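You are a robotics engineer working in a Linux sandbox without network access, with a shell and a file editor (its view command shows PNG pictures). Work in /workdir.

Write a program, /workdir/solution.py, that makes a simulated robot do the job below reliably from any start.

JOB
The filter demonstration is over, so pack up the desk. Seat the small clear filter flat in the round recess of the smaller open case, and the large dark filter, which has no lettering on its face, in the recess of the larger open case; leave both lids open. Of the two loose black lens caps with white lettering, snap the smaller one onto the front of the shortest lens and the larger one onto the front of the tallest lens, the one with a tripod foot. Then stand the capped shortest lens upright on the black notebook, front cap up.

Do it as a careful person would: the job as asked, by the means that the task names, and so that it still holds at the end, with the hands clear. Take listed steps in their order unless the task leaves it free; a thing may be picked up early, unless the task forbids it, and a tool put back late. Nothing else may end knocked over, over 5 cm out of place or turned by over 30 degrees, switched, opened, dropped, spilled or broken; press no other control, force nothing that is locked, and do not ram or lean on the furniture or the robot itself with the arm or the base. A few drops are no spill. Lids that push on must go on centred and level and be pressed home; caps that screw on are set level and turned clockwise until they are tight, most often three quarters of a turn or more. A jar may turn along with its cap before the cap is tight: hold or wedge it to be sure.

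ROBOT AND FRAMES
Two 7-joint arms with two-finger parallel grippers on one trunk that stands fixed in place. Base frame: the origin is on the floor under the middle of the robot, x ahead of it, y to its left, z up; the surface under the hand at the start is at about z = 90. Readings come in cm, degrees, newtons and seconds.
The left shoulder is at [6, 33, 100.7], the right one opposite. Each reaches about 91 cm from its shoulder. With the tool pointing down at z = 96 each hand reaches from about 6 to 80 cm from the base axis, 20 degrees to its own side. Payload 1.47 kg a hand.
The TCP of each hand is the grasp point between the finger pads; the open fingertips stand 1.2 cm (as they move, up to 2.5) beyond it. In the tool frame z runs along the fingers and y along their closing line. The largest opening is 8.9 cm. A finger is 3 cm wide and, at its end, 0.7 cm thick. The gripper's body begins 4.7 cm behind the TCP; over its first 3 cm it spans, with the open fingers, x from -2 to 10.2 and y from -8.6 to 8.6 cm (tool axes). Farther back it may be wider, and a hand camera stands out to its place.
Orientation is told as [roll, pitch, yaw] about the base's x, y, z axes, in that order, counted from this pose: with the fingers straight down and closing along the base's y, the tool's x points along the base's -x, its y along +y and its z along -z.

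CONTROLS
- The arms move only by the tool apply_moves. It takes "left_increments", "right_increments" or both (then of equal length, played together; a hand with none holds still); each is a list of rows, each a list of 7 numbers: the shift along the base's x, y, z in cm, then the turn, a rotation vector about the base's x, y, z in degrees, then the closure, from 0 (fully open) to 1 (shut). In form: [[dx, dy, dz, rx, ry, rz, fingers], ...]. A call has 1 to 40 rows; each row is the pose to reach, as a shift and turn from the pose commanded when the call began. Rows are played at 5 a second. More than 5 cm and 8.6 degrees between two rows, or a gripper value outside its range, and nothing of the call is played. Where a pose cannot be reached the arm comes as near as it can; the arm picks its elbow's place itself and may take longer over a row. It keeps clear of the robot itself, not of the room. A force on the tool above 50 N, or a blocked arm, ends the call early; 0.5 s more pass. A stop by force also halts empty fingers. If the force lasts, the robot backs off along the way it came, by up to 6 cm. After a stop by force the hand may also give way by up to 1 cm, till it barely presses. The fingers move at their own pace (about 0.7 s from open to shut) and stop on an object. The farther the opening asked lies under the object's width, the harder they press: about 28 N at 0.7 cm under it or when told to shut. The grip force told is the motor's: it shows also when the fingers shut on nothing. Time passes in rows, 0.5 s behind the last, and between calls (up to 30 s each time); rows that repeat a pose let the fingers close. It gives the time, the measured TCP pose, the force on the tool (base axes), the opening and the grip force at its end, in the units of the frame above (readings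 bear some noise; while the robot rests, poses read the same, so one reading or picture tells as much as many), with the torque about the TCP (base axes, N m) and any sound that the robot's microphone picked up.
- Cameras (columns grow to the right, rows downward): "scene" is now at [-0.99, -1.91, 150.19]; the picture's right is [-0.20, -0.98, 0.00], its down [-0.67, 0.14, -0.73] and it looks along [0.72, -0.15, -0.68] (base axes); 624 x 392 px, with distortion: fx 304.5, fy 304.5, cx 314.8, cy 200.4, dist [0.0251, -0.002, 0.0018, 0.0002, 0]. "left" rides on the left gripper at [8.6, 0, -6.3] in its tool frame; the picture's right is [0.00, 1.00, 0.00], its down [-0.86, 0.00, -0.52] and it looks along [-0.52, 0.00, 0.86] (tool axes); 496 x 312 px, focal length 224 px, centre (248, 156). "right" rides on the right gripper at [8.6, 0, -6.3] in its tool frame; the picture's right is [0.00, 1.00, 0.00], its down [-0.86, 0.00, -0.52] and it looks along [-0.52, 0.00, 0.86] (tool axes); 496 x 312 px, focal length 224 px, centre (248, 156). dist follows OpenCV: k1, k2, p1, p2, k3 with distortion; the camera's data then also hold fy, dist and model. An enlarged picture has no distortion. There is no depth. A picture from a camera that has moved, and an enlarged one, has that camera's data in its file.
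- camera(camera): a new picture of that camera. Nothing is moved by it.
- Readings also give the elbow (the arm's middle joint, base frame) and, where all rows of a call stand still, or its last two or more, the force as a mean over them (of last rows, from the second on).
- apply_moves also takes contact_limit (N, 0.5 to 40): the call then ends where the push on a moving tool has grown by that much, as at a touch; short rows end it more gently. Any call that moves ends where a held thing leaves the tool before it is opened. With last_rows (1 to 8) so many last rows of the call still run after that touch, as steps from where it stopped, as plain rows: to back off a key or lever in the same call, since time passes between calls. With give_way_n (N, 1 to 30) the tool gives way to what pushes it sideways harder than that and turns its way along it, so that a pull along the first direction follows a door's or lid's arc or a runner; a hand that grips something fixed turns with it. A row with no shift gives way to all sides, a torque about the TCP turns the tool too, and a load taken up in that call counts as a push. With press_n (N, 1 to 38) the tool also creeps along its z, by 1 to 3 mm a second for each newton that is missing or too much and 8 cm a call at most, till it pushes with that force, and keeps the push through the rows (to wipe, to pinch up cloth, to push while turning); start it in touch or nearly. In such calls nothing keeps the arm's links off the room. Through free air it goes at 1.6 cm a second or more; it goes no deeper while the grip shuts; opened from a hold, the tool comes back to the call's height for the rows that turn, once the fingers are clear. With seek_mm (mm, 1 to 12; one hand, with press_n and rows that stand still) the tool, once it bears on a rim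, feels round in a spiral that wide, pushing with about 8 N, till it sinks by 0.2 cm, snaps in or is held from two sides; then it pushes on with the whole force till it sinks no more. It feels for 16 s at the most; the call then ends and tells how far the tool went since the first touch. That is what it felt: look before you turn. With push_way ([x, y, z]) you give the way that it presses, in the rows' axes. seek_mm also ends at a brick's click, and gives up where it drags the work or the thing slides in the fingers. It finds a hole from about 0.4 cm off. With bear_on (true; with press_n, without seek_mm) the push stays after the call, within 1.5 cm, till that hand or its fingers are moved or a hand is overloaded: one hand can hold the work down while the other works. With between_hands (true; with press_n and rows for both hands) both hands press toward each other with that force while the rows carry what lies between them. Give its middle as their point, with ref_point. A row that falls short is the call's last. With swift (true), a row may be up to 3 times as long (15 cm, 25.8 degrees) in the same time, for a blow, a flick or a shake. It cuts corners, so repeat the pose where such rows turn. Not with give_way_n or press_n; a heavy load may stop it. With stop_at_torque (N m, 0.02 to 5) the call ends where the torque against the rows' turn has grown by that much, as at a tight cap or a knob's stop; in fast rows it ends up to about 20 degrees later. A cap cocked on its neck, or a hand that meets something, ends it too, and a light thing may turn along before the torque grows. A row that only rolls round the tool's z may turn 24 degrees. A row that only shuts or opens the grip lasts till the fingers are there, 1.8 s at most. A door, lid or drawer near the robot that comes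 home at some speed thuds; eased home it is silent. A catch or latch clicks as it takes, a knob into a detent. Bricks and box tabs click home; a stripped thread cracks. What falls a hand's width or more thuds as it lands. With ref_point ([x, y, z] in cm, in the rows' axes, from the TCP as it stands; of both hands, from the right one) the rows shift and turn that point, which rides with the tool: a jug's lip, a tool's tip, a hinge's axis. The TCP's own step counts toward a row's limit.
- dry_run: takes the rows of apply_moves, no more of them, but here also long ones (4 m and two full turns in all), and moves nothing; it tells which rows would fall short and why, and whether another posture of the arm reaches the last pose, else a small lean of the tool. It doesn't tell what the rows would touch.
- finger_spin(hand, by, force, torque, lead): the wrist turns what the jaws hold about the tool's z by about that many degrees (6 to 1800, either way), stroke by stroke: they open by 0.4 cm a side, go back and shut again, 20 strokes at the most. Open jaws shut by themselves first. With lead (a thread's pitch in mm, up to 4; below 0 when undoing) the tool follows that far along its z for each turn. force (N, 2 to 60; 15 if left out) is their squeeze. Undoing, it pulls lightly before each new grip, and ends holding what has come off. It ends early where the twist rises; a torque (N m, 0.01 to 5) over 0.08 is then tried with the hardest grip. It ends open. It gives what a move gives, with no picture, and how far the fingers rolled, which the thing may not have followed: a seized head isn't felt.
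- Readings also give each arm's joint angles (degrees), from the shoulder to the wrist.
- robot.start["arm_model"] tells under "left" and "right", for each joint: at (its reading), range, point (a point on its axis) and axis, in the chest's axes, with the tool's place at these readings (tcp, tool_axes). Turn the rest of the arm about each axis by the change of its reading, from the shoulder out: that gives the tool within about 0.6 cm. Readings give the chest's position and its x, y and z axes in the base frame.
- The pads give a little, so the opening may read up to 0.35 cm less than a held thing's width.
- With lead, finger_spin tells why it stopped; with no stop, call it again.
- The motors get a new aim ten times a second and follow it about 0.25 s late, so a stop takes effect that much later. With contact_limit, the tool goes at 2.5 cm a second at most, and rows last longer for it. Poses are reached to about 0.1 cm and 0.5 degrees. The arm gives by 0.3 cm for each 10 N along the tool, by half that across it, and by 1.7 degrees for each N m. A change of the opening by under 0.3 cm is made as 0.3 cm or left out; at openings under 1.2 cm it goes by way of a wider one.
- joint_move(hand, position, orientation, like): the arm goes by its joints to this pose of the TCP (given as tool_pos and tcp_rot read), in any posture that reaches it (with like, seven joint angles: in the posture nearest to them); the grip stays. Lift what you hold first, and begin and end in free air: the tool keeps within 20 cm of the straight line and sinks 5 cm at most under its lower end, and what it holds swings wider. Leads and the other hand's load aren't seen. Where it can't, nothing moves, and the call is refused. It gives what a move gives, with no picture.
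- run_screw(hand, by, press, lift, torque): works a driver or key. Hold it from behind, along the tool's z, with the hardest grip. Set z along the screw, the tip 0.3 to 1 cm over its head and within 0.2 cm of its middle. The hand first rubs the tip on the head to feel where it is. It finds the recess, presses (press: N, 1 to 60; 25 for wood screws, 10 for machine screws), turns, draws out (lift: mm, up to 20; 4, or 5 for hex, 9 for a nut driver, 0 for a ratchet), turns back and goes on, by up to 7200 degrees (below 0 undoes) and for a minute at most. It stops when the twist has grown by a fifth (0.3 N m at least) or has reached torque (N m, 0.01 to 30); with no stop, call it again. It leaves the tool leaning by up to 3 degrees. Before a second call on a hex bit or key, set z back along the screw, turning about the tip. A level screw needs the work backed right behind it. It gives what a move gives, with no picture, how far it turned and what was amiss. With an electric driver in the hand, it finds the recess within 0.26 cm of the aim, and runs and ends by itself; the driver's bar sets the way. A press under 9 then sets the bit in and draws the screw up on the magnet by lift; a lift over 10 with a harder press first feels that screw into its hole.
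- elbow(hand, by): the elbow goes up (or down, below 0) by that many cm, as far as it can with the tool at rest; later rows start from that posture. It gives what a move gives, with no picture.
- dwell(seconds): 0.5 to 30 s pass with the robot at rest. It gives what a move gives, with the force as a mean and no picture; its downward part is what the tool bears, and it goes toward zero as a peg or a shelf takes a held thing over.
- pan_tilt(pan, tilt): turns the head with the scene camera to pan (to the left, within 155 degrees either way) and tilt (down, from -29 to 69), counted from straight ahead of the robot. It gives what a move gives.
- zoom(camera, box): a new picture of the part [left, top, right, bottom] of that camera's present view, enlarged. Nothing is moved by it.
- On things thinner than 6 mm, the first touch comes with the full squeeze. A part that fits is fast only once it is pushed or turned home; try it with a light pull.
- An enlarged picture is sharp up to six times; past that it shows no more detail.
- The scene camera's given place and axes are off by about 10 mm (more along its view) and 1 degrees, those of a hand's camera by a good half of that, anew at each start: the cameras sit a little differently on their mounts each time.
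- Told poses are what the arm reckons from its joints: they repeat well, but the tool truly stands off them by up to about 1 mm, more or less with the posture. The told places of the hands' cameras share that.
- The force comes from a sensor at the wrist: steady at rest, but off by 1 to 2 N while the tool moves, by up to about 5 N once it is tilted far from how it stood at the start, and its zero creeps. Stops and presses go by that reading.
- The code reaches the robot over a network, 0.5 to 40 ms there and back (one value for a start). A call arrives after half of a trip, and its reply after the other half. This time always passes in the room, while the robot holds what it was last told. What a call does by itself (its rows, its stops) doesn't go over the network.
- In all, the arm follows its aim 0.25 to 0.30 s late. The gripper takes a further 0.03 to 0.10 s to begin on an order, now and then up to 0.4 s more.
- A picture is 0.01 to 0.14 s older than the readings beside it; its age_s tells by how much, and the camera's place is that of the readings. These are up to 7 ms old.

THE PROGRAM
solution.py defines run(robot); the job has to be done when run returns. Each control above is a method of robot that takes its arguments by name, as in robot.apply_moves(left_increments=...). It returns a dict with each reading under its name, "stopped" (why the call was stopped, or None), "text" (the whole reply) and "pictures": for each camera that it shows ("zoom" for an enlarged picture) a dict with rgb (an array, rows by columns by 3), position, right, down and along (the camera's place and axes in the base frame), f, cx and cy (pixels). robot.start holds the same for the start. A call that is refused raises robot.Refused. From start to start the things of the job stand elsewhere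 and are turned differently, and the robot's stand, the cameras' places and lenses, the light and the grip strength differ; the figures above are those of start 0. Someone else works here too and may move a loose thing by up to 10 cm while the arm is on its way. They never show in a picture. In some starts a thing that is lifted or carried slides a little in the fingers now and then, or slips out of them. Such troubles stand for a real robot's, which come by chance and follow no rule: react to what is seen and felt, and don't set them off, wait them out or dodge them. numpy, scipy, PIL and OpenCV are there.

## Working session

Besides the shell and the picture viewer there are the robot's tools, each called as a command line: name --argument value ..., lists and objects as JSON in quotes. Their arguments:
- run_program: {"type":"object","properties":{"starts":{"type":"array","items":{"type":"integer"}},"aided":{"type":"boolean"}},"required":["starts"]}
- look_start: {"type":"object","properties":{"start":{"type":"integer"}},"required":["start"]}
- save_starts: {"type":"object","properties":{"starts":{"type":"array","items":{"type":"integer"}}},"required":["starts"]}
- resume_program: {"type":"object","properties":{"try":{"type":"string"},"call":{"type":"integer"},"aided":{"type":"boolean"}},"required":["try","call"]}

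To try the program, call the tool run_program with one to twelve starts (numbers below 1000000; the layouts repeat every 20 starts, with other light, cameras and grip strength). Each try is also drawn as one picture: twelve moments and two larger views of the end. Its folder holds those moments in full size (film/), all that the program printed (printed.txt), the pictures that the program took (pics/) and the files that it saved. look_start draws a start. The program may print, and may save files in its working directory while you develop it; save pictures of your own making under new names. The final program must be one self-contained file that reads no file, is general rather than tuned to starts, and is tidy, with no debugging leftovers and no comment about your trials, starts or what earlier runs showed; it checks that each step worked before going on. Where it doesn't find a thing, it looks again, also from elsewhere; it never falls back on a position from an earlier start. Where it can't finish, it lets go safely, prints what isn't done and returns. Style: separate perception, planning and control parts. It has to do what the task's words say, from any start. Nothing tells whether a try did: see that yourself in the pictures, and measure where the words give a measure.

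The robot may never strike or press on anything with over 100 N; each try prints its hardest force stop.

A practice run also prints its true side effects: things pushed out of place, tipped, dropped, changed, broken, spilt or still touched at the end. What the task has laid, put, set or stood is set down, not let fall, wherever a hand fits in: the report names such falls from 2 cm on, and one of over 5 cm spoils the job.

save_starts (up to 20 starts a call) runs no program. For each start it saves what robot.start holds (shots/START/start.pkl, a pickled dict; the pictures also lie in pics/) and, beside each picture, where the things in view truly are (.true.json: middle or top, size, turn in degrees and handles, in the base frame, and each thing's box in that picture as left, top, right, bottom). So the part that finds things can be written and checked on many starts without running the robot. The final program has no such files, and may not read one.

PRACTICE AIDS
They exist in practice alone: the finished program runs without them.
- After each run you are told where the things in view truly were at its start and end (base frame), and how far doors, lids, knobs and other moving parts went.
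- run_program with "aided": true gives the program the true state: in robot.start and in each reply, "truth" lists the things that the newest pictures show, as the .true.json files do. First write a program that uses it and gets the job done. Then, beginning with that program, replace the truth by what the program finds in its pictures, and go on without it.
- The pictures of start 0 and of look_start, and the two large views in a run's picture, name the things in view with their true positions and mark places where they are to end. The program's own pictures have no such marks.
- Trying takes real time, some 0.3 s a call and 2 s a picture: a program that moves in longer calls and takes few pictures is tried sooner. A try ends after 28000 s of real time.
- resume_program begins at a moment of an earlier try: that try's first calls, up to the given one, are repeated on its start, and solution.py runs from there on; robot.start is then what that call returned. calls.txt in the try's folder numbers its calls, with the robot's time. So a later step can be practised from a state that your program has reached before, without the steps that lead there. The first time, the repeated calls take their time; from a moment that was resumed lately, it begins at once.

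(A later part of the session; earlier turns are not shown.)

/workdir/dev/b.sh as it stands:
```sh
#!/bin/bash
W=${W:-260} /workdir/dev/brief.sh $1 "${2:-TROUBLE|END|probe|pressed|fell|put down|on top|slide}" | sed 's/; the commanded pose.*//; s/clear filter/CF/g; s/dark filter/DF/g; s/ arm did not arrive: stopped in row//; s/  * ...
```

run_program --starts '[1032,1038,1052,1041,1045,1046,1050,1053,1047,1049]' --aided true

```text
start 1032: the program ran to its end; ended at 1039 s after 692 calls; force stops 0; side effects: none; picture: runs/053_start1032/film.png
truly, at the start (base frame, cm): 58mm UV filter middle [48.7, -1.8, 90.3], turned -75.0 degrees; 58mm UV filter case top [42.2, 7.9, 90.3], turned 84.0 degrees; 77mm polarizing filter middle [49.0, -8.0, 90.6], turned -90.0 degrees; 77mm polarizing filter case top [64.0, -8.0, 90.3], turned 90.0 degrees; standard prime lens middle [58.0, -21.0, 93.6], turned -90.0 degrees; telephoto zoom lens middle [62.0, 20.0, 101.5], turned -90.0 degrees; standard prime rear cap middle [58.0, -21.0, 90.7], turned -90.0 degrees; notebook middle [62.0, -38.0, 90.6], turned -90.0 degrees; telephoto lens focus ring middle [62.0, 20.0, 107.3], turned to 0.0 degrees (shut 0.0, open 110.0); 58mm UV filter case middle [42.2, 7.9, 90.4], turned 84.0 degrees; telephoto lens zoom ring middle [62.0, 20.0, 102.5], turned to 0.0 degrees (shut 0.0, open 80.0); telephoto zoom front cap middle [48.0, 20.0, 90.4], turned -90.0 degrees; 58mm UV filter case lid middle [50.0, 7.1, 90.5], turned to 175.0 degrees (shut 0.0, open 175.0); tripod collar middle [62.0, 18.6, 97.2], turned to 0.0 degrees (shut 0.0, open 90.0)
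truly, at the end (base frame, cm): 58mm UV filter middle [42.2, 7.9, 90.7], turned -71.0 degrees; 58mm UV filter case top [42.3, 7.8, 90.3], turned 85.0 degrees; 77mm polarizing filter middle [62.8, -6.9, 90.5], turned 165.0 degrees; 77mm polarizing filter case top [62.8, -7.0, 90.3], turned 90.0 degrees; standard prime lens middle [62.4, -38.1, 94.9], turned -88.0 degrees; telephoto zoom lens middle [62.0, 20.0, 101.5], turned -90.0 degrees; standard prime rear cap middle [62.4, -38.1, 92.0], turned -88.0 degrees; notebook middle [62.0, -38.0, 90.6], turned -90.0 degrees
truly, parts that move: telephoto lens focus ring turns from 0 (shut) to 110 (open) degrees: 0 at the start, 0 to 0 on the way, 0 at the end; telephoto lens zoom ring turns from 0 (shut) to 80 (open) degrees: 0 at the start, 0 to 0 on the way, 0 at the end; 58mm UV filter case lid turns from 0 (shut) to 175 (open) degrees: 175 at the start, 175 to 175 on the way, 175 at the end; tripod collar turns from 0 (shut) to 90 (open) degrees: 0 at the start, 0 to 0 on the way, 0 at the end; standard lens focus ring turns from 0 (shut) to 110 (open) degrees: 0 at the start, 0 to 0 on the way, 0 at the end; 77mm polarizer ring turns from 0 (shut) to 360 (open) degrees: 0 at the start, -15.3 to 0 on the way, -14.6 at the end; 77mm polarizing filter case lid turns from 0 (shut) to 175 (open) degrees: 175 at the start, 172 to 175 on the way, 175 at the end; 58mm neutral density filter case lid turns from 0 (shut) to 175 (open) degrees: -0 at the start, -0 to -0 on the way, -0 at the end
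cpu 20 pics 115

start 1038: the program ran to its end; ended at 2097 s after 1327 calls; force stops 0; side effects: none; picture: runs/053_start1038/film.png
truly, at the start (base frame, cm): 58mm UV filter middle [42.0, 0.7, 90.3], turned -147.0 degrees; 58mm UV filter case top [64.4, -5.5, 90.3], turned -176.0 degrees; 77mm polarizing filter middle [39.0, -13.0, 90.2], turned -90.0 degrees; 77mm polarizing filter case top [54.0, -12.8, 90.6], turned 91.0 degrees; standard prime lens middle [48.0, -26.0, 93.6], turned -90.0 degrees; telephoto zoom lens middle [52.0, 15.0, 101.5], turned -90.0 degrees; standard prime rear cap middle [48.0, -26.0, 90.7], turned -90.0 degrees; notebook middle [52.0, -43.0, 90.6], turned -90.0 degrees; telephoto lens focus ring middle [52.0, 15.0, 107.3], turned to 0.0 degrees (shut 0.0, open 110.0); telephoto lens zoom ring middle [52.0, 15.0, 102.5], turned to 0.0 degrees (shut 0.0, open 80.0); tripod collar middle [52.0, 13.6, 97.2], turned to 0.0 degrees (shut 0.0, open 90.0); standard lens focus ring middle [48.0, -26.0, 94.9], turned to 0.0 degrees (shut 0.0, open 110.0); telephoto zoom front cap middle [38.0, 15.0, 90.4], turned -90.0 degrees; standard prime front cap middle [37.0, -29.0, 90.4], turned -90.0 degrees; 77mm polarizer ring middle [39.0, -13.0, 90.6], turned to -0.0 degrees (shut 0.0, open 360.0); telephoto zoom rear cap middle [52.0, 15.0, 90.7], turned -90.0 degrees
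truly, at the end (base frame, cm): 58mm UV filter middle [65.1, -4.7, 90.7], turned -74.0 degrees; 58mm UV filter case top [65.0, -4.7, 90.3], turned -173.0 degrees; 77mm polarizing filter middle [52.5, -16.9, 90.5], turned -136.0 degrees; 77mm polarizing filter case top [52.5, -17.0, 90.3], turned 93.0 degrees; standard prime lens middle [52.2, -43.2, 94.9], turned -90.0 degrees; telephoto zoom lens middle [52.1, 14.9, 101.5], turned -90.0 degrees; standard prime rear cap middle [52.2, -43.2, 92.0], turned -90.0 degrees; notebook middle [52.0, -43.0, 90.6], turned -90.0 degrees
truly, parts that move: telephoto lens focus ring turns from 0 (shut) to 110 (open) degrees: 0 at the start, 0 to 0 on the way, 0 at the end; telephoto lens zoom ring turns from 0 (shut) to 80 (open) degrees: 0 at the start, 0 to 0 on the way, 0 at the end; tripod collar turns from 0 (shut) to 90 (open) degrees: 0 at the start, 0 to 0 on the way, 0 at the end; standard lens focus ring turns from 0 (shut) to 110 (open) degrees: 0 at the start, 0 to 0.2 on the way, 0.2 at the end; 77mm polarizer ring turns from 0 (shut) to 360 (open) degrees: -0 at the start, -3.5 to 8.8 on the way, 8.8 at the end; 77mm polarizing filter case lid turns from 0 (shut) to 175 (open) degrees: 175 at the start, 161.9 to 175 on the way, 175 at the end; 58mm UV filter case lid turns from 0 (shut) to 175 (open) degrees: 175 at the start, 175 to 175 on the way, 175 at the end; 58mm polarizing filter case lid turns from 0 (shut) to 175 (open) degrees: -0 at the start, -0 to -0 on the way, -0 at the end
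cpu 39 pics 206

start 1052: the program ran to its end; ended at 1161 s after 755 calls; force stops 0; side effects: none; picture: runs/053_start1052/film.png
truly, at the start (base frame, cm): 58mm UV filter middle [48.7, -1.8, 90.3], turned -75.0 degrees; 58mm UV filter case top [42.2, 7.9, 90.3], turned 84.0 degrees; 77mm polarizing filter middle [49.0, -8.0, 90.6], turned -90.0 degrees; 77mm polarizing filter case top [64.0, -8.0, 90.3], turned 90.0 degrees; standard prime lens middle [58.0, -21.0, 93.6], turned -90.0 degrees; telephoto zoom lens middle [62.0, 20.0, 101.5], turned -90.0 degrees; standard prime rear cap middle [58.0, -21.0, 90.7], turned -90.0 degrees; notebook middle [62.0, -38.0, 90.6], turned -90.0 degrees; standard prime front cap middle [47.0, -24.0, 90.4], turned -90.0 degrees; 77mm polarizer ring middle [49.0, -8.0, 91.0], turned to 0.0 degrees (shut 0.0, open 360.0); standard lens focus ring middle [58.0, -21.0, 94.9], turned to 0.0 degrees (shut 0.0, open 110.0); telephoto lens focus ring middle [62.0, 20.0, 107.3], turned to 0.0 degrees (shut 0.0, open 110.0); 58mm UV filter case middle [42.2, 7.9, 90.4], turned 84.0 degrees; 58mm UV filter case lid middle [50.0, 7.1, 90.5], turned to 175.0 degrees (shut 0.0, open 175.0); telephoto lens zoom ring middle [62.0, 20.0, 102.5], turned to 0.0 degrees (shut 0.0, open 80.0); telephoto zoom front cap middle [48.0, 20.0, 90.4], turned -90.0 degrees
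truly, at the end (base frame, cm): 58mm UV filter middle [42.2, 7.8, 90.7], turned -71.0 degrees; 58mm UV filter case top [42.2, 7.9, 90.3], turned 83.0 degrees; 77mm polarizing filter middle [64.0, -8.0, 90.5], turned -89.0 degrees; 77mm polarizing filter case top [64.1, -8.0, 90.3], turned 90.0 degrees; standard prime lens middle [62.2, -38.1, 94.9], turned -88.0 degrees; telephoto zoom lens middle [62.0, 20.0, 101.5], turned -90.0 degrees; standard prime rear cap middle [62.2, -38.1, 92.0], turned -88.0 degrees; notebook middle [62.0, -38.0, 90.6], turned -90.0 degrees
truly, parts that move: 77mm polarizer ring turns from 0 (shut) to 360 (open) degrees: 0 at the start, -0.3 to 0.2 on the way, -0.3 at the end; standard lens focus ring turns from 0 (shut) to 110 (open) degrees: 0 at the start, 0 to 0 on the way, 0 at the end; telephoto lens focus ring turns from 0 (shut) to 110 (open) degrees: 0 at the start, 0 to 0 on the way, 0 at the end; 58mm UV filter case lid turns from 0 (shut) to 175 (open) degrees: 175 at the start, 175 to 175 on the way, 175 at the end; telephoto lens zoom ring turns from 0 (shut) to 80 (open) degrees: 0 at the start, 0 to 0 on the way, 0 at the end; tripod collar turns from 0 (shut) to 90 (open) degrees: 0 at the start, 0 to 0 on the way, 0 at the end; 77mm polarizing filter case lid turns from 0 (shut) to 175 (open) degrees: 175 at the start, 175 to 175 on the way, 175 at the end; 58mm neutral density filter case lid turns from 0 (shut) to 175 (open) degrees: -0 at the start, -0 to -0 on the way, -0 at the end
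cpu 20 pics 116

start 1041: the program ran to its end; ended at 1447 s after 924 calls; force stops 0; side effects: none; picture: runs/053_start1041/film.png
truly, at the start (base frame, cm): 58mm UV filter middle [40.9, 9.9, 90.3], turned 38.0 degrees; 58mm UV filter case top [57.7, 16.7, 90.3], turned 83.0 degrees; 77mm polarizing filter middle [44.0, 2.0, 90.2], turned -90.0 degrees; 77mm polarizing filter case top [59.0, 2.0, 90.3], turned 90.0 degrees; standard prime lens middle [53.0, -11.0, 93.6], turned -90.0 degrees; telephoto zoom lens middle [57.0, 30.0, 101.5], turned -90.0 degrees; standard prime rear cap middle [53.0, -11.0, 90.7], turned -90.0 degrees; notebook middle [57.0, -28.0, 90.6], turned -90.0 degrees; standard lens focus ring middle [53.0, -11.0, 94.9], turned to 0.0 degrees (shut 0.0, open 110.0); standard prime front cap middle [42.0, -14.0, 90.4], turned -90.0 degrees; 77mm polarizer ring middle [44.0, 2.0, 90.6], turned to -0.0 degrees (shut 0.0, open 360.0); telephoto lens focus ring middle [57.0, 30.0, 107.3], turned to 0.0 degrees (shut 0.0, open 110.0); telephoto lens zoom ring middle [57.0, 30.0, 102.5], turned to 0.0 degrees (shut 0.0, open 80.0); 77mm polarizing filter case middle [59.0, 2.0, 90.4], turned 90.0 degrees; telephoto zoom front cap middle [43.0, 30.0, 90.4], turned -90.0 degrees; tripod collar middle [57.0, 28.6, 97.2], turned to 0.0 degrees (shut 0.0, open 90.0)
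truly, at the end (base frame, cm): 58mm UV filter middle [56.6, 13.9, 90.7], turned 31.0 degrees; 58mm UV filter case top [56.6, 13.9, 90.3], turned 83.0 degrees; 77mm polarizing filter middle [58.9, 2.1, 90.5], turned -69.0 degrees; 77mm polarizing filter case top [59.0, 2.1, 90.3], turned 90.0 degrees; standard prime lens middle [57.2, -28.2, 94.9], turned -90.0 degrees; telephoto zoom lens middle [57.1, 30.0, 101.5], turned -90.0 degrees; standard prime rear cap middle [57.2, -28.2, 92.0], turned -90.0 degrees; notebook middle [57.0, -28.0, 90.6], turned -90.0 degrees
truly, parts that move: standard lens focus ring turns from 0 (shut) to 110 (open) degrees: 0 at the start, 0 to 0 on the way, 0 at the end; 77mm polarizer ring turns from 0 (shut) to 360 (open) degrees: -0 at the start, -2.3 to 4.4 on the way, 4.3 at the end; telephoto lens focus ring turns from 0 (shut) to 110 (open) degrees: 0 at the start, 0 to 0 on the way, 0 at the end; telephoto lens zoom ring turns from 0 (shut) to 80 (open) degrees: 0 at the start, 0 to 0 on the way, 0 at the end; tripod collar turns from 0 (shut) to 90 (open) degrees: 0 at the start, 0 to 0 on the way, 0 at the end; 58mm UV filter case lid turns from 0 (shut) to 175 (open) degrees: 175 at the start, 175 to 175 on the way, 175 at the end; 77mm polarizing filter case lid turns from 0 (shut) to 175 (open) degrees: 175 at the start, 175 to 175 on the way, 175 at the end; 58mm neutral density filter case lid turns from 0 (shut) to 175 (open) degrees: -0 at the start, -0 to -0 on the way, -0 at the end
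cpu 26 pics 141

start 1045: the program ran to its end; ended at 831 s after 535 calls; force stops 0; side effects: none; picture: runs/053_start1045/film.png
truly, at the start (base frame, cm): 58mm UV filter middle [32.8, 3.6, 90.3], turned 166.0 degrees; 58mm UV filter case top [55.9, 14.8, 90.3], turned 65.0 degrees; 77mm polarizing filter middle [39.0, -3.0, 90.2], turned -90.0 degrees; 77mm polarizing filter case top [54.0, -3.0, 90.3], turned 90.0 degrees; standard prime lens middle [48.0, -16.0, 93.6], turned -90.0 degrees; telephoto zoom lens middle [52.0, 25.0, 101.5], turned -90.0 degrees; standard prime rear cap middle [48.0, -16.0, 90.7], turned -90.0 degrees; notebook middle [52.0, -33.0, 90.6], turned -90.0 degrees; telephoto lens focus ring middle [52.0, 25.0, 107.3], turned to 0.0 degrees (shut 0.0, open 110.0); telephoto lens zoom ring middle [52.0, 25.0, 102.5], turned to 0.0 degrees (shut 0.0, open 80.0); tripod collar middle [52.0, 23.6, 97.2], turned to 0.0 degrees (shut 0.0, open 90.0); telephoto zoom front cap middle [38.0, 25.0, 90.4], turned -90.0 degrees; telephoto zoom rear cap middle [52.0, 25.0, 90.7], turned -90.0 degrees; standard lens focus ring middle [48.0, -16.0, 94.9], turned to 0.0 degrees (shut 0.0, open 110.0); standard prime front cap middle [37.0, -19.0, 90.4], turned -90.0 degrees; 77mm polarizer ring middle [39.0, -3.0, 90.6], turned to -0.0 degrees (shut 0.0, open 360.0)
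truly, at the end (base frame, cm): 58mm UV filter middle [57.5, 11.0, 90.7], turned 113.0 degrees; 58mm UV filter case top [57.5, 11.0, 90.3], turned 66.0 degrees; 77mm polarizing filter middle [54.0, -3.0, 90.5], turned -101.0 degrees; 77mm polarizing filter case top [53.9, -3.0, 90.3], turned 90.0 degrees; standard prime lens middle [51.9, -32.9, 94.9], turned -91.0 degrees; telephoto zoom lens middle [52.0, 25.0, 101.5], turned -90.0 degrees; standard prime rear cap middle [51.9, -32.9, 92.0], turned -91.0 degrees; notebook middle [52.0, -33.0, 90.6], turned -90.0 degrees
truly, parts that move: telephoto lens focus ring turns from 0 (shut) to 110 (open) degrees: 0 at the start, 0 to 0 on the way, 0 at the end; telephoto lens zoom ring turns from 0 (shut) to 80 (open) degrees: 0 at the start, 0 to 0 on the way, 0 at the end; tripod collar turns from 0 (shut) to 90 (open) degrees: 0 at the start, 0 to 0 on the way, 0 at the end; standard lens focus ring turns from 0 (shut) to 110 (open) degrees: 0 at the start, 0 to 0 on the way, 0 at the end; 77mm polarizer ring turns from 0 (shut) to 360 (open) degrees: -0 at the start, -1 to -0 on the way, -1 at the end; 58mm UV filter case lid turns from 0 (shut) to 175 (open) degrees: 175 at the start, 175 to 175 on the way, 175 at the end; 77mm polarizing filter case lid turns from 0 (shut) to 175 (open) degrees: 175 at the start, 175 to 175 on the way, 175 at the end; 58mm neutral density filter case lid turns from 0 (shut) to 175 (open) degrees: -0 at the start, -0 to -0 on the way, -0 at the end
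cpu 17 pics 81

start 1046: the program ran to its end; ended at 861 s after 549 calls; force stops 0; side effects: none; picture: runs/053_start1046/film.png
truly, at the start (base frame, cm): 58mm UV filter middle [39.4, 10.6, 90.3], turned 168.0 degrees; 58mm UV filter case top [62.4, 14.8, 90.3], turned 168.0 degrees; 77mm polarizing filter middle [39.0, -8.0, 90.2], turned -90.0 degrees; 77mm polarizing filter case top [54.0, -8.0, 90.3], turned 90.0 degrees; standard prime lens middle [48.0, -21.0, 93.6], turned -90.0 degrees; telephoto zoom lens middle [52.0, 20.0, 101.5], turned -90.0 degrees; standard prime rear cap middle [48.0, -21.0, 90.7], turned -90.0 degrees; notebook middle [52.0, -38.0, 90.6], turned -90.0 degrees; standard lens focus ring middle [48.0, -21.0, 94.9], turned to 0.0 degrees (shut 0.0, open 110.0); telephoto lens focus ring middle [52.0, 20.0, 107.3], turned to 0.0 degrees (shut 0.0, open 110.0); 77mm polarizer ring middle [39.0, -8.0, 90.6], turned to -0.0 degrees (shut 0.0, open 360.0); standard prime front cap middle [37.0, -24.0, 90.4], turned -90.0 degrees; telephoto lens zoom ring middle [52.0, 20.0, 102.5], turned to 0.0 degrees (shut 0.0, open 80.0); 77mm polarizing filter case middle [54.0, -8.0, 90.4], turned 90.0 degrees; tripod collar middle [52.0, 18.6, 97.2], turned to 0.0 degrees (shut 0.0, open 90.0); telephoto zoom front cap middle [38.0, 20.0, 90.4], turned -90.0 degrees
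truly, at the end (base frame, cm): 58mm UV filter middle [65.2, 13.6, 90.7], turned 135.0 degrees; 58mm UV filter case top [65.2, 13.6, 90.3], turned 168.0 degrees; 77mm polarizing filter middle [54.0, -7.9, 90.5], turned -101.0 degrees; 77mm polarizing filter case top [54.0, -8.0, 90.3], turned 90.0 degrees; standard prime lens middle [52.0, -37.9, 94.9], turned -93.0 degrees; telephoto zoom lens middle [52.1, 20.0, 101.5], turned -90.0 degrees; standard prime rear cap middle [52.0, -37.9, 92.0], turned -93.0 degrees; notebook middle [52.0, -38.0, 90.6], turned -90.0 degrees
truly, parts that move: standard lens focus ring turns from 0 (shut) to 110 (open) degrees: 0 at the start, 0 to 0 on the way, 0 at the end; telephoto lens focus ring turns from 0 (shut) to 110 (open) degrees: 0 at the start, 0 to 0 on the way, 0 at the end; 77mm polarizer ring turns from 0 (shut) to 360 (open) degrees: -0 at the start, -0.5 to -0 on the way, -0.5 at the end; telephoto lens zoom ring turns from 0 (shut) to 80 (open) degrees: 0 at the start, 0 to 0 on the way, 0 at the end; tripod collar turns from 0 (shut) to 90 (open) degrees: 0 at the start, 0 to 0 on the way, 0 at the end; 77mm polarizing filter case lid turns from 0 (shut) to 175 (open) degrees: 175 at the start, 175 to 175 on the way, 175 at the end; 58mm polarizing filter case lid turns from 0 (shut) to 175 (open) degrees: -0 at the start, -0 to -0 on the way, -0 at the end; 58mm UV filter case lid turns from 0 (shut) to 175 (open) degrees: 175 at the start, 175 to 175 on the way, 175 at the end
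cpu 23 pics 80

start 1050: the program ran to its end; ended at 1215 s after 773 calls; force stops 1, the hardest at 50 N; side effects: none; picture: runs/053_start1050/film.png
truly, at the start (base frame, cm): 58mm UV filter middle [33.0, 0.8, 90.3], turned -57.0 degrees; 58mm UV filter case top [57.1, 13.2, 90.3], turned -34.0 degrees; 77mm polarizing filter middle [34.0, -8.0, 90.2], turned -90.0 degrees; 77mm polarizing filter case top [49.0, -8.0, 90.3], turned 90.0 degrees; standard prime lens middle [43.0, -21.0, 93.6], turned -90.0 degrees; telephoto zoom lens middle [47.0, 20.0, 101.5], turned -90.0 degrees; standard prime rear cap middle [43.0, -21.0, 90.7], turned -90.0 degrees; notebook middle [46.9, -39.2, 90.6], turned 168.0 degrees; telephoto lens focus ring middle [47.0, 20.0, 107.3], turned to 0.0 degrees (shut 0.0, open 110.0); telephoto lens zoom ring middle [47.0, 20.0, 102.5], turned to 0.0 degrees (shut 0.0, open 80.0); tripod collar middle [47.0, 18.6, 97.2], turned to 0.0 degrees (shut 0.0, open 90.0); telephoto zoom front cap middle [33.0, 20.0, 90.4], turned -90.0 degrees; standard lens focus ring middle [43.0, -21.0, 94.9], turned to 0.0 degrees (shut 0.0, open 110.0); 77mm polarizer ring middle [34.0, -8.0, 90.6], turned to -0.0 degrees (shut 0.0, open 360.0); telephoto zoom rear cap middle [47.0, 20.0, 90.7], turned -90.0 degrees; standard prime front cap middle [32.0, -24.0, 90.4], turned -90.0 degrees
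truly, at the end (base frame, cm): 58mm UV filter middle [60.1, 13.2, 90.7], turned 15.0 degrees; 58mm UV filter case top [60.0, 13.1, 90.3], turned -34.0 degrees; 77mm polarizing filter middle [48.5, -7.6, 90.5], turned -100.0 degrees; 77mm polarizing filter case top [48.5, -7.5, 90.3], turned 88.0 degrees; standard prime lens middle [46.7, -38.8, 94.9], turned -86.0 degrees; telephoto zoom lens middle [47.1, 20.1, 101.5], turned -90.0 degrees; standard prime rear cap middle [46.7, -38.8, 92.0], turned -86.0 degrees; notebook middle [46.9, -39.2, 90.6], turned 168.0 degrees
truly, parts that move: telephoto lens focus ring turns from 0 (shut) to 110 (open) degrees: 0 at the start, 0 to 0 on the way, 0 at the end; telephoto lens zoom ring turns from 0 (shut) to 80 (open) degrees: 0 at the start, 0 to 0 on the way, 0 at the end; tripod collar turns from 0 (shut) to 90 (open) degrees: 0 at the start, 0 to 0 on the way, 0 at the end; standard lens focus ring turns from 0 (shut) to 110 (open) degrees: 0 at the start, 0 to 0 on the way, 0 at the end; 77mm polarizer ring turns from 0 (shut) to 360 (open) degrees: -0 at the start, -10.4 to -0 on the way, -8.1 at the end; wide lens focus ring turns from 0 (shut) to 110 (open) degrees: 0 at the start, 0 to 0 on the way, 0 at the end; 58mm UV filter case lid turns from 0 (shut) to 175 (open) degrees: 175 at the start, 175 to 175 on the way, 175 at the end; 77mm polarizing filter case lid turns from 0 (shut) to 175 (open) degrees: 175 at the start, 175 to 175 on the way, 175 at the end
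cpu 28 pics 123

start 1053: the program ran to its end; ended at 927 s after 621 calls; force stops 0; side effects: none; picture: runs/053_start1053/film.png
truly, at the start (base frame, cm): 58mm UV filter middle [36.7, 8.2, 90.3], turned 56.0 degrees; 58mm UV filter case top [55.4, 24.2, 90.3], turned -98.0 degrees; 77mm polarizing filter middle [39.2, 6.9, 90.9], turned -90.0 degrees; 77mm polarizing filter case top [54.0, 7.0, 90.3], turned 90.0 degrees; standard prime lens middle [48.0, -6.0, 93.6], turned -90.0 degrees; telephoto zoom lens middle [52.0, 35.0, 101.5], turned -90.0 degrees; standard prime rear cap middle [48.0, -6.0, 90.7], turned -90.0 degrees; notebook middle [52.4, -24.1, 90.6], turned 17.0 degrees; standard lens focus ring middle [48.0, -6.0, 94.9], turned to 0.0 degrees (shut 0.0, open 110.0); standard prime front cap middle [37.0, -9.0, 90.4], turned -90.0 degrees; 77mm polarizer ring middle [39.2, 6.9, 91.3], turned to -0.0 degrees (shut 0.0, open 360.0); telephoto lens focus ring middle [52.0, 35.0, 107.3], turned to 0.0 degrees (shut 0.0, open 110.0); 77mm polarizing filter case middle [54.0, 7.0, 90.4], turned 90.0 degrees; telephoto lens zoom ring middle [52.0, 35.0, 102.5], turned to 0.0 degrees (shut 0.0, open 80.0); telephoto zoom front cap middle [38.0, 35.0, 90.4], turned -90.0 degrees; tripod collar middle [52.0, 33.6, 97.2], turned to 0.0 degrees (shut 0.0, open 90.0)
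truly, at the end (base frame, cm): 58mm UV filter middle [57.0, 20.4, 90.7], turned 111.0 degrees; 58mm UV filter case top [57.0, 20.4, 90.3], turned -98.0 degrees; 77mm polarizing filter middle [54.1, 7.0, 90.5], turned -61.0 degrees; 77mm polarizing filter case top [54.1, 7.0, 90.3], turned 90.0 degrees; standard prime lens middle [53.0, -23.9, 94.9], turned -95.0 degrees; telephoto zoom lens middle [52.1, 34.9, 101.5], turned -90.0 degrees; standard prime rear cap middle [53.0, -23.9, 92.0], turned -95.0 degrees; notebook middle [52.4, -24.1, 90.6], turned 17.0 degrees
truly, parts that move: standard lens focus ring turns from 0 (shut) to 110 (open) degrees: 0 at the start, 0 to 0 on the way, 0 at the end; 77mm polarizer ring turns from 0 (shut) to 360 (open) degrees: -0 at the start, -0.7 to -0 on the way, -0.7 at the end; telephoto lens focus ring turns from 0 (shut) to 110 (open) degrees: 0 at the start, 0 to 0 on the way, 0 at the end; telephoto lens zoom ring turns from 0 (shut) to 80 (open) degrees: 0 at the start, 0 to 0 on the way, 0 at the end; tripod collar turns from 0 (shut) to 90 (open) degrees: 0 at the start, 0 to 0 on the way, 0 at the end; 77mm polarizing filter case lid turns from 0 (shut) to 175 (open) degrees: 175 at the start, 175 to 175 on the way, 175 at the end; 58mm UV filter case lid turns from 0 (shut) to 175 (open) degrees: 175 at the start, 174.9 to 175 on the way, 175 at the end; 58mm neutral density filter case lid turns from 0 (shut) to 175 (open) degrees: -0 at the start, -0 to -0 on the way, -0 at the end
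cpu 21 pics 97

start 1047: the program ran to its end; ended at 1059 s after 671 calls; force stops 0; side effects: none; picture: runs/053_start1047/film.png
truly, at the start (base frame, cm): 58mm UV filter middle [39.7, 3.7, 90.3], turned -165.0 degrees; 58mm UV filter case top [72.5, 11.3, 90.7], turned -43.0 degrees; 77mm polarizing filter middle [44.0, -3.0, 90.2], turned -90.0 degrees; 77mm polarizing filter case top [58.9, -3.1, 90.6], turned 91.0 degrees; standard prime lens middle [53.0, -16.0, 93.6], turned -90.0 degrees; telephoto zoom lens middle [57.0, 25.0, 101.5], turned -90.0 degrees; standard prime rear cap middle [53.0, -16.0, 90.7], turned -90.0 degrees; notebook middle [57.0, -33.0, 90.6], turned -90.0 degrees; standard lens focus ring middle [53.0, -16.0, 94.9], turned to 0.0 degrees (shut 0.0, open 110.0); standard prime front cap middle [42.0, -19.0, 90.4], turned -90.0 degrees; 77mm polarizer ring middle [44.0, -3.0, 90.6], turned to 0.0 degrees (shut 0.0, open 360.0); telephoto lens focus ring middle [57.0, 25.0, 107.3], turned to 0.0 degrees (shut 0.0, open 110.0); 77mm polarizing filter case middle [58.9, -3.1, 90.6], turned 91.0 degrees; telephoto lens zoom ring middle [57.0, 25.0, 102.5], turned to 0.0 degrees (shut 0.0, open 80.0)
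truly, at the end (base frame, cm): 58mm UV filter middle [71.6, 15.2, 90.7], turned -123.0 degrees; 58mm UV filter case top [71.6, 15.2, 90.3], turned -41.0 degrees; 77mm polarizing filter middle [58.8, -3.0, 90.5], turned -62.0 degrees; 77mm polarizing filter case top [58.9, -3.0, 90.3], turned 92.0 degrees; standard prime lens middle [57.1, -33.3, 94.9], turned -90.0 degrees; telephoto zoom lens middle [57.1, 25.0, 101.5], turned -90.0 degrees; standard prime rear cap middle [57.1, -33.3, 92.0], turned -90.0 degrees; notebook middle [57.0, -33.0, 90.6], turned -90.0 degrees
truly, parts that move: standard lens focus ring turns from 0 (shut) to 110 (open) degrees: 0 at the start, 0 to 0 on the way, 0 at the end; 77mm polarizer ring turns from 0 (shut) to 360 (open) degrees: 0 at the start, -0.6 to 0 on the way, -0.6 at the end; telephoto lens focus ring turns from 0 (shut) to 110 (open) degrees: 0 at the start, 0 to 0 on the way, 0 at the end; telephoto lens zoom ring turns from 0 (shut) to 80 (open) degrees: 0 at the start, 0 to 0 on the way, 0 at the end; tripod collar turns from 0 (shut) to 90 (open) degrees: 0 at the start, 0 to 0 on the way, 0 at the end; 58mm UV filter case lid turns from 0 (shut) to 175 (open) degrees: 175 at the start, 175 to 175 on the way, 175 at the end; 77mm polarizing filter case lid turns from 0 (shut) to 175 (open) degrees: 175 at the start, 175 to 175 on the way, 175 at the end; 58mm neutral density filter case lid turns from 0 (shut) to 175 (open) degrees: -0 at the start, -0 to -0 on the way, -0 at the end
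cpu 35 pics 119

start 1049: the program ran to its end; ended at 1995 s after 1253 calls; force stops 0; side effects: none; picture: runs/053_start1049/film.png
truly, at the start (base frame, cm): 58mm UV filter middle [18.3, 47.3, 90.3], turned 4.0 degrees; 58mm UV filter case top [30.8, 71.1, 90.3], turned 175.0 degrees; 77mm polarizing filter middle [33.2, 36.1, 90.2], turned -45.0 degrees; 77mm polarizing filter case top [43.8, 46.7, 90.3], turned 135.0 degrees; standard prime lens middle [48.8, 33.2, 93.6], turned -45.0 degrees; telephoto zoom lens middle [22.6, 65.0, 101.5], turned -45.0 degrees; standard prime rear cap middle [48.8, 33.2, 90.7], turned -45.0 degrees; notebook middle [65.0, 23.7, 90.6], turned -142.0 degrees; standard prime front cap middle [43.1, 23.3, 90.4], turned -45.0 degrees
truly, at the end (base frame, cm): 58mm UV filter middle [32.7, 71.2, 90.9], turned 163.0 degrees; 77mm polarizing filter middle [33.2, 36.1, 90.2], turned -45.0 degrees; 77mm polarizing filter case top [43.8, 46.7, 90.3], turned 135.0 degrees; standard prime lens middle [64.7, 23.7, 94.9], turned -44.0 degrees; telephoto zoom lens middle [22.6, 65.1, 101.5], turned -45.0 degrees; standard prime rear cap middle [64.7, 23.7, 92.0], turned -44.0 degrees; notebook middle [65.0, 23.7, 90.6], turned -142.0 degrees; telephoto zoom front cap middle [22.6, 65.1, 112.3], turned -46.0 degrees; telephoto lens focus ring middle [22.6, 65.1, 107.3], turned to 0.0 degrees (shut 0.0, open 110.0); telephoto lens zoom ring middle [22.6, 65.1, 102.5], turned to 0.0 degrees (shut 0.0, open 80.0); tripod collar middle [23.6, 64.1, 97.2], turned to 0.0 degrees (shut 0.0, open 90.0); telephoto zoom rear cap middle [22.6, 65.1, 90.7], turned -45.0 degrees; 58mm UV filter case middle [32.3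, 70.9, 90.4], turned 180.0 degrees
truly, parts that move: telephoto lens focus ring turns from 0 (shut) to 110 (open) degrees: 0 at the start, 0 to 0 on the way, 0 at the end; telephoto lens zoom ring turns from 0 (shut) to 80 (open) degrees: 0 at the start, 0 to 0 on the way, 0 at the end; tripod collar turns from 0 (shut) to 90 (open) degrees: 0 at the start, 0 to 0 on the way, 0 at the end; standard lens focus ring turns from 0 (shut) to 110 (open) degrees: 0 at the start, 0 to 0 on the way, 0 at the end; 77mm polarizing filter case lid turns from 0 (shut) to 175 (open) degrees: 175 at the start, 175 to 175 on the way, 175 at the end; 77mm polarizer ring turns from 0 (shut) to 360 (open) degrees: -0 at the start, -0 to -0 on the way, -0 at the end; 58mm neutral density filter case lid turns from 0 (shut) to 175 (open) degrees: -0 at the start, -0 to -0 on the way, -0 at the end; 58mm UV filter case lid turns from 0 (shut) to 175 (open) degrees: 175 at the start, 175 to 175 on the way, 175 at the end
Not done: putting the clear filter on the small case; there is no place to set the clear filter down.
Not done: putting the dark filter on the large case; the left camera could not be calibrated.
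cpu 59 pics 287
```

```bash
cd /workdir && for s in 1049 1038 1050; do echo == $s; grep "TROUBLE\|END\|fell\|probe\|plan \|mount \[\|on top\|slide\|put " runs/053_start$s/trace.txt | sed 's/; the commanded pose.*//; s/clear filter/CF/g; s/dark filter/DF/g; s/ arm did not arrive: stopped in row//; s/  */ /g' | cut -c1-150 | head -64; done
```

```text
== 1049
93s #12 mount [-0.257 0.471 1.335 -0.006 0.004 0.004] large case [43.8 46.7 t0 z90.0 y135.0] (0.05,-0.03,90.28 t0.2 s1.00 v1.00)
238s #38 plan CF left (merit 3.17 yaw 209 lean 14)
255s #39 TROUBLE the left 1 (left hand): the held thing left the tool
255s #39 fell CF [18.7 46.8 t0 z90.0 y3.0] [18.3 47.3 90. ] [18.1 47.2 93. ]
348s #55 plan CF left (merit 3.16 yaw 207 lean 14)
368s #56 TROUBLE the fingers missed the CF
440s #68 plan CF left (merit 3.17 yaw 207 lean 14)
460s #69 TROUBLE the fingers missed the CF
532s #81 plan CF left (merit 0.42 yaw 192 lean 14)
558s #82 TROUBLE the left 6 (left hand): the held thing left the tool
558s #82 fell CF [35.9 74.9 t11 z89.9 y161.0] [35. 76.3 90. ] [34.1 76.5 96. ]
573s #84 on top CF [35.9 74.9 t11 z89.9 y161.0] small case None
591s #88 plan CF left (merit 4.34 yaw 244 lean 11)
621s #89 put down CF [41.9 66.9 t0 z90.0 y160.0] [41.9 66.8 90. ] 0.06
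711s #104 plan CF left (merit 2.77 yaw 223 lean 14)
784s #106 probe CF 0.20 0.63 0.15
794s #106 TROUBLE the left 2 (left hand): the held thing left the tool
794s #106 fell CF [31.0 70.9 t0 z90.3 y153.0] [30.8 71.2 90. ] [30.7 71.1 93.7]
807s #108 on top CF [31.0 70.9 t0 z90.3 y153.0] small case [30.99751221 71.21474832 90.27056807]
825s #108 missed on top CF [31.9 69.6 t0 z90.3 y153.0] small case
888s #122 TROUBLE not found: CF
909s #124 on top CF [31.9 69.6 t0 z90.3 y153.0] small case [31.87104773 69.77488203 90.28114766]
930s #124 missed on top CF [32.6 68.4 t0 z90.3 y156.0] small case
993s #138 TROUBLE not found: CF
1011s #140 on top CF [32.6 68.4 t0 z90.3 y156.0] small case [32.75093463 68.63380021 90.28114766]
1034s #140 missed on top CF [32.1 69.9 t0 z90.3 y159.0] small case
1066s #147 TROUBLE the CF could not be measured
1078s #149 on top CF [32.1 69.9 t0 z90.3 y159.0] small case [32.21843463 70.20130021 90.28114766]
1095s #149 missed on top CF [32.9 69.0 t0 z90.3 y161.0] small case
1136s #159 plan CF left (merit 1.27 yaw 203 lean 4)
1152s #160 TROUBLE the fingers missed the CF
1162s #162 on top CF [32.9 69.1 t0 z90.3 y161.0] small case [32.87316264 69.38883738 90.28114766]
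1182s #162 missed on top CF [32.4 70.7 t0 z90.3 y163.0] small case
1248s #176 TROUBLE not found: CF
1265s #178 on top CF [32.4 70.7 t0 z90.3 y163.0] small case [32.42177066 70.8808129 90.28114766]
1280s #178 TROUBLE there is no place to set the CF down
1280s #178 TROUBLE there is no place to set the CF down
1280s #178 TROUBLE there is no place to set the CF down
1284s #178 put straight down CF [32.7 71.2 t5 z90.2 y163.0]
1303s #181 TROUBLE the small case could not be measured
1320s #184 TROUBLE the small case could not be measured
1351s #191 mount [-0.431 -0.153 2.203 -0.008 0.01 0.004] small case [32.3 70.9 t0 z90.0 y180.0] (-0.07,-0.05,89.18 t2.9 s0.16 v1.00)
1351s #191 TROUBLE the left camera could not be calibrated
1382s #198 mount [-0.208 0.429 1.27 -0.007 0.002 0.002] large case [43.8 46.7 t0 z90.0 y135.0] (0.05,0.01,90.28 t1.1 s0.76 v1.00)
1409s #203 TROUBLE the small case could not be measured
1426s #206 TROUBLE the small case could not be measured
1456s #213 mount [-0.235 -0.51 2.76 -0.009 0.003 0.008] small case [32.3 70.9 t0 z90.0 y180.0] (-0.10,-0.02,88.49 t1.1 s0.34 v0.99)
1456s #213 TROUBLE the left camera could not be calibrated
1487s #220 mount [-0.259 0.388 1.213 -0.009 0.004 0.003] large case [43.8 46.7 t0 z90.0 y135.0] (0.04,0.04,90.28 t2.2 s0.86 v1.00)
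1514s #225 TROUBLE the small case could not be measured
1531s #228 TROUBLE the small case could not be measured
1561s #235 mount [-0.27 0.423 1.195 -0.01 0.005 0.004] small cap [43.1 23.3 t0 z90.0 y-45.0] (0.02,0.02,89.95 t0.0 s0.98 v1.00)
1579s #238 TROUBLE the small case could not be measured
1596s #241 TROUBLE the small case could not be measured
1629s #248 mount [-2.560e-01 -3.800e-02 1.867e+00 -1.000e-02 3.000e-03 1.000e-03] CF [32.7 71.2 t5 z90.2 y163.0] (-0.07,-0.07,89.96 t0.0 s0.43 v1.00)
1629s #248 TROUBLE the left camera could not be calibrated
1661s #255 mount [-0.53 -0.417 0.545 -0.042 0.012 0.007] small case [32.3 70.9 t0 z90.0 y180.0] (-0.08,-0.06,90.28 t5.2 s0.39 v1.00)
1661s #255 TROUBLE the left camera could not be calibrated
1692s #262 mount [-0.262 0.354 1.176 -0.011 0.004 0.004] large case [43.8 46.7 t0 z90.0 y135.0] (0.04,0.05,90.28 t2.2 s0.92 v1.00)
1736s #270 plan small cap left (merit 4.02 yaw 95 lean 0)
1849s #278 plan large cap left (merit 4.29 yaw 273 lean 0)
1947s #284 plan short lens left (merit 4.17 yaw 180 lean 0)
END CF: [0.4 0.3 0.5] t5/0 z[90.2, 91.6] | DF: [-10.6 -10.6 -0.2] t0/0 z[90.0, 90.5] | small cap: [0. 0. 2.9] t0/0 z[97.4, 98.2] | large cap: [ 0. 0. 
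== 1038
83s #8 mount [ 0.615 -0.297 0.369 -0.003 0. 0.005] large case [54.0 -12.8 t4 z90.0 y91.0] (-0.07,-0.05,90.34 t3.6 s1.00 v1.00)
136s #17 mount [-0.38 -0.126 -0.019 0.003 0.008 0.005] large case [54.0 -12.8 t4 z90.0 y91.0] (0.04,-0.04,90.34 t3.5 s0.97 v1.00)
169s #22 TROUBLE the tall lens could not be measured
281s #40 slide large case [54.0 -12.8 t4 z90.0 y91.0] [-1.6 -3.9 0. ] [0. 0. 0.] right (merit 4.29 yaw 223 lean 0)
380s #53 plan CF right (merit 3.85 yaw 183 lean 0)
453s #55 probe CF 0.35 0.72 0.08
466s #55 TROUBLE the CF did not lie flat in its recess
480s #55 put down CF [54.5 -5.6 t0 z90.0 y-100.0] [54.6 -5.5 90. ] -0.04
550s #67 plan CF right (merit 3.93 yaw 209 lean 0)
651s #69 probe CF 0.33 0.67 0.05
688s #75 plan DF right (merit 4.19 yaw 201 lean 0)
764s #77 probe DF 0.36 0.79 0.09
775s #77 TROUBLE the DF did not lie flat in its recess
789s #77 put down DF [40.4 -16.7 t0 z90.0 y-18.0] [ 40.4 -16.6 90. ] 0.22
845s #86 plan DF right (merit 4.02 yaw 275 lean 0)
862s #87 TROUBLE the right 2 (right hand): the held thing left the tool
862s #87 fell DF [41.2 -16.6 t0 z90.0 y-16.0] [ 40.5 -16.8 90. ] [ 40.5 -16.8 95.4]
874s #89 on top DF [41.2 -16.6 t0 z90.0 y-16.0] large case None
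902s #93 TROUBLE the DF could not be measured
925s #95 on top DF [41.2 -16.6 t0 z90.0 y-16.0] large case None
995s #107 plan DF right (merit 4.02 yaw 275 lean 0)
1020s #109 TROUBLE the right 6 (right hand): the held thing left the tool
1020s #109 fell DF [52.6 -16.8 t1 z90.3 y-75.0] [ 52.4 -16.6 90. ] [ 52.4 -16.6 95.7]
1031s #111 on top DF [52.6 -16.8 t1 z90.3 y-75.0] large case [ 52.73203131 -16.65157746 90.37061373]
1060s #111 put down DF [40.7 -16.8 t0 z90.0 y-18.0] [ 40.8 -16.6 90. ] -0.04
1132s #123 plan DF left (merit 3.03 yaw -15 lean 0)
1220s #125 probe DF 0.33 0.78 0.10
1230s #125 TROUBLE the DF did not lie flat in its recess
1243s #125 put down DF [40.3 -16.6 t0 z90.0 y-89.0] [ 40.3 -16.7 90. ] -0.02
1265s #128 TROUBLE the large case could not be measured
1326s #137 plan DF left (merit 3.03 yaw -15 lean 0)
1368s #139 TROUBLE the left 7 (left hand): the held thing left the tool
1368s #139 fell DF [52.4 -16.7 t1 z90.3 y148.0] [ 52.3 -16.6 90. ] [ 52.3 -16.7 95.9]
1391s #141 on top DF [52.4 -16.7 t1 z90.3 y148.0] large case [ 52.49456857 -16.66215653 90.36750759]
1407s #141 TROUBLE the right 5 (right hand): the held thing left the tool
1407s #141 fell DF [60.5 -12.0 t1 z90.7 y163.0] [64.3 -9.2 90. ] [64.3 -9.1 95.6]
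1418s #143 on top DF [60.5 -12.0 t1 z90.7 y163.0] small case [ 61.77491609 -10.35109951 91.03051105]
1432s #143 missed on top DF [60.9 -12.0 t0 z90.7 y164.0] small case
1446s #145 on top DF [60.9 -12.0 t0 z90.7 y164.0] large case None
1464s #149 plan DF right (merit 3.35 yaw 171 lean 8)
1486s #150 TROUBLE the fingers missed the DF
1497s #152 on top DF [61.2 -10.4 t0 z90.7 y164.0] small case [ 61.50414686 -10.17967094 91.03051105]
1510s #152 missed on top DF [60.4 -10.3 t0 z90.7 y161.0] small case
1524s #154 on top DF [60.4 -10.3 t0 z90.7 y161.0] large case None
1543s #158 plan DF right (merit 3.88 yaw 273 lean 8)
1575s #159 put down DF [48.6 -6.0 t0 z90.0 y135.0] [48.4 -6.3 90. ] 0.05
1646s #171 plan DF left (merit 3.47 yaw 138 lean 0)
1747s #173 probe DF 0.34 0.73 0.04
1789s #179 plan small cap right (merit 3.84 yaw 157 lean 0)
1889s #184 TROUBLE the tall lens could not be measured
1920s #191 mount [ 0.571 -0.121 0.051 -0.004 0.004 -0.002] large cap [38.0 15.0 t0 z90.0 y-90.0] (-0.04,0.02,90.02 t0.0 s1.00 v1.00)
1954s #197 plan large cap left (merit 4.29 yaw 131 lean 0)
2053s #203 plan short lens right (merit 4.17 yaw 189 lean 0)
END CF: [0.1 0. 0.3] t0/0 z[90.3, 91.0] | DF: [0. 0.1 0.1] t0/0 z[90.3, 90.8] | small cap: [0. 0. 2.9] t0/0 z[97.4, 98.2] | large cap: [ 0. 0. 10.9] t
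== 1050
83s #8 mount [ 0.537 0.766 1.237 0.008 -0. -0.003] large case [49.0 -8.0 t0 z90.0 y90.0] (0.04,-0.05,90.34 t0.1 s1.00 v1.00)
121s #15 mount [-0.595 -0.194 -0.614 -0.004 -0.009 -0.004] large case [49.0 -8.0 t0 z90.0 y90.0] (0.08,0.00,90.34 t0.4 s1.00 v1.00)
247s #33 slide small case [57.1 13.2 t0 z90.0 y-34.0] [3. 0. 0.] [0. 0. 0.] left (merit 4.40 yaw 159 lean 15)
364s #46 plan CF left (merit 3.53 yaw 130 lean 0)
382s #47 TROUBLE the left 2 (left hand): the held thing left the tool
382s #47 fell CF [33.2 0.6 t0 z90.0 y-56.0] [33. 0.8 90. ] [33. 0.8 95.9]
478s #63 plan CF left (merit 3.53 yaw 130 lean 0)
554s #65 probe CF 0.35 0.68 0.04
596s #71 plan DF right (merit 4.34 yaw 232 lean 0)
666s #73 probe DF 0.32 0.73 0.07
679s #73 TROUBLE the DF did not lie flat in its recess
681s #73 TROUBLE the right 6 (right hand): the held thing left the tool
681s #73 fell DF [39.7 -8.1 t0 z90.0 y-85.0] [37.1 -8.1 90. ] [37. -8. 95.6]
691s #75 on top DF [39.7 -8.1 t0 z90.0 y-85.0] large case None
769s #88 plan DF left (merit 4.01 yaw 149 lean 0)
786s #89 TROUBLE the fingers missed the DF
847s #98 plan DF right (merit 4.35 yaw 229 lean 0)
918s #100 probe DF 0.72 0.74 -0.32
953s #106 plan small cap right (merit 3.73 yaw 239 lean 0)
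1060s #114 plan large cap left (merit 4.29 yaw 134 lean 0)
1167s #120 plan short lens right (merit 3.92 yaw 198 lean 0)
END CF: [0.1 0.1 0.3] t0/0 z[90.3, 91.0] | DF: [ 0. -0.1 0.1] t0/0 z[90.3, 90.8] | small cap: [0. 0. 2.9] t0/0 z[97.4, 98.2] | large cap: [ 0. 0. 10.8
```

```bash
cd /workdir && grep -n "force\|stopped" runs/053_start1050/trace.txt | cut -c1-200 | head; sed -n '/769s #88 plan/,/TROUBLE/p' runs/053_start1050/trace.txt | cut -c1-170; grep -B12 -A3 "^918s.*probe" runs/053_start1050/trace.txt | cut -c1-250; grep -i "stop" runs/053_start1050/calls.txt | head
```

```text
226:382s #47 TROUBLE the left arm did not arrive: stopped in row 2 (left hand): the held thing left the tool; the commanded pose is now the measured one
399:681s #73 TROUBLE the right arm did not arrive: stopped in row 6 (right hand): the held thing left the tool; the commanded pose is now the measured one
769s #88 plan dark filter left (merit 4.01 yaw 149 lean 0)
770s #88 go left [((37.8), (-8.5), (99.8), 189), ((38.1), (-7.2), (99.8), 149), ((38.1), (-7.2), (97.7), 149)]
773s #89 confirmed dark filter [39.7 -8.1 t0 z90.0 y-85.0] (0.05,-0.09,90.01 t0.0 s1.00 v1.00)
774s #89 go left [((38.1), (-7.2), (97.7), 149), ((39.8), (-8.2), (97.7), 149), ((39.8), (-8.2), (95.4), 149)]
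777s #89 settled 0 [ 0.01 -0.01 -0.03]
782s #89 desk touch 0.01
783s #89 settled 1 [0.03 0.   0.03]
784s #89 gripped dark filter left 6.97 0.0
786s #89 TROUBLE the fingers missed the dark filter
874s #100 settled 0 [ 0.02  0.04 -0.05]
878s #100 settled 1 [-0.02 -0.02 -0.  ]
883s #100 settled 3 [ 0.06 -0.03 -0.  ]
887s #100 settled 1 [-0.02  0.05  0.01]
890s #100 settled 0 [ 0.02 -0.02 -0.  ]
892s #100 touches dark filter [[0.04, -0.01, 0.17], [-0.03, -0.06, 0.62], [0.02, -0.06, 0.62], [0.11, 0.04, 0.6], [-0.1, 0.07, 0.61]] -> [ 0.04 -0.01  0.17]
892s #100 settled 1 [-0.   -0.03 -0.02]
903s #100 settled 9 [-0.02 -0.   -0.09]
909s #100 settled 0 [-0.02 -0.04  0.02]
911s #100 touch down 0.74 0.72 -0.04
915s #100 settled 0 [0.01 0.01 0.02]
917s #100 touch down 0.76 0.74 -0.03
918s #100 probe dark filter 0.72 0.74 -0.32
920s #100 go right [((49.1), (-8.1), (123.0), 220), ((44.8), (-10.6), (123.0), 220), ((44.8), (-10.6), (123.0), 220)]
927s #101 seen notebook 0.79 [ 46.71 -38.96  90.02] 77 
927s #101 seen short lens 0.98 [ 43.06 -20.95  90.02] 0 
```

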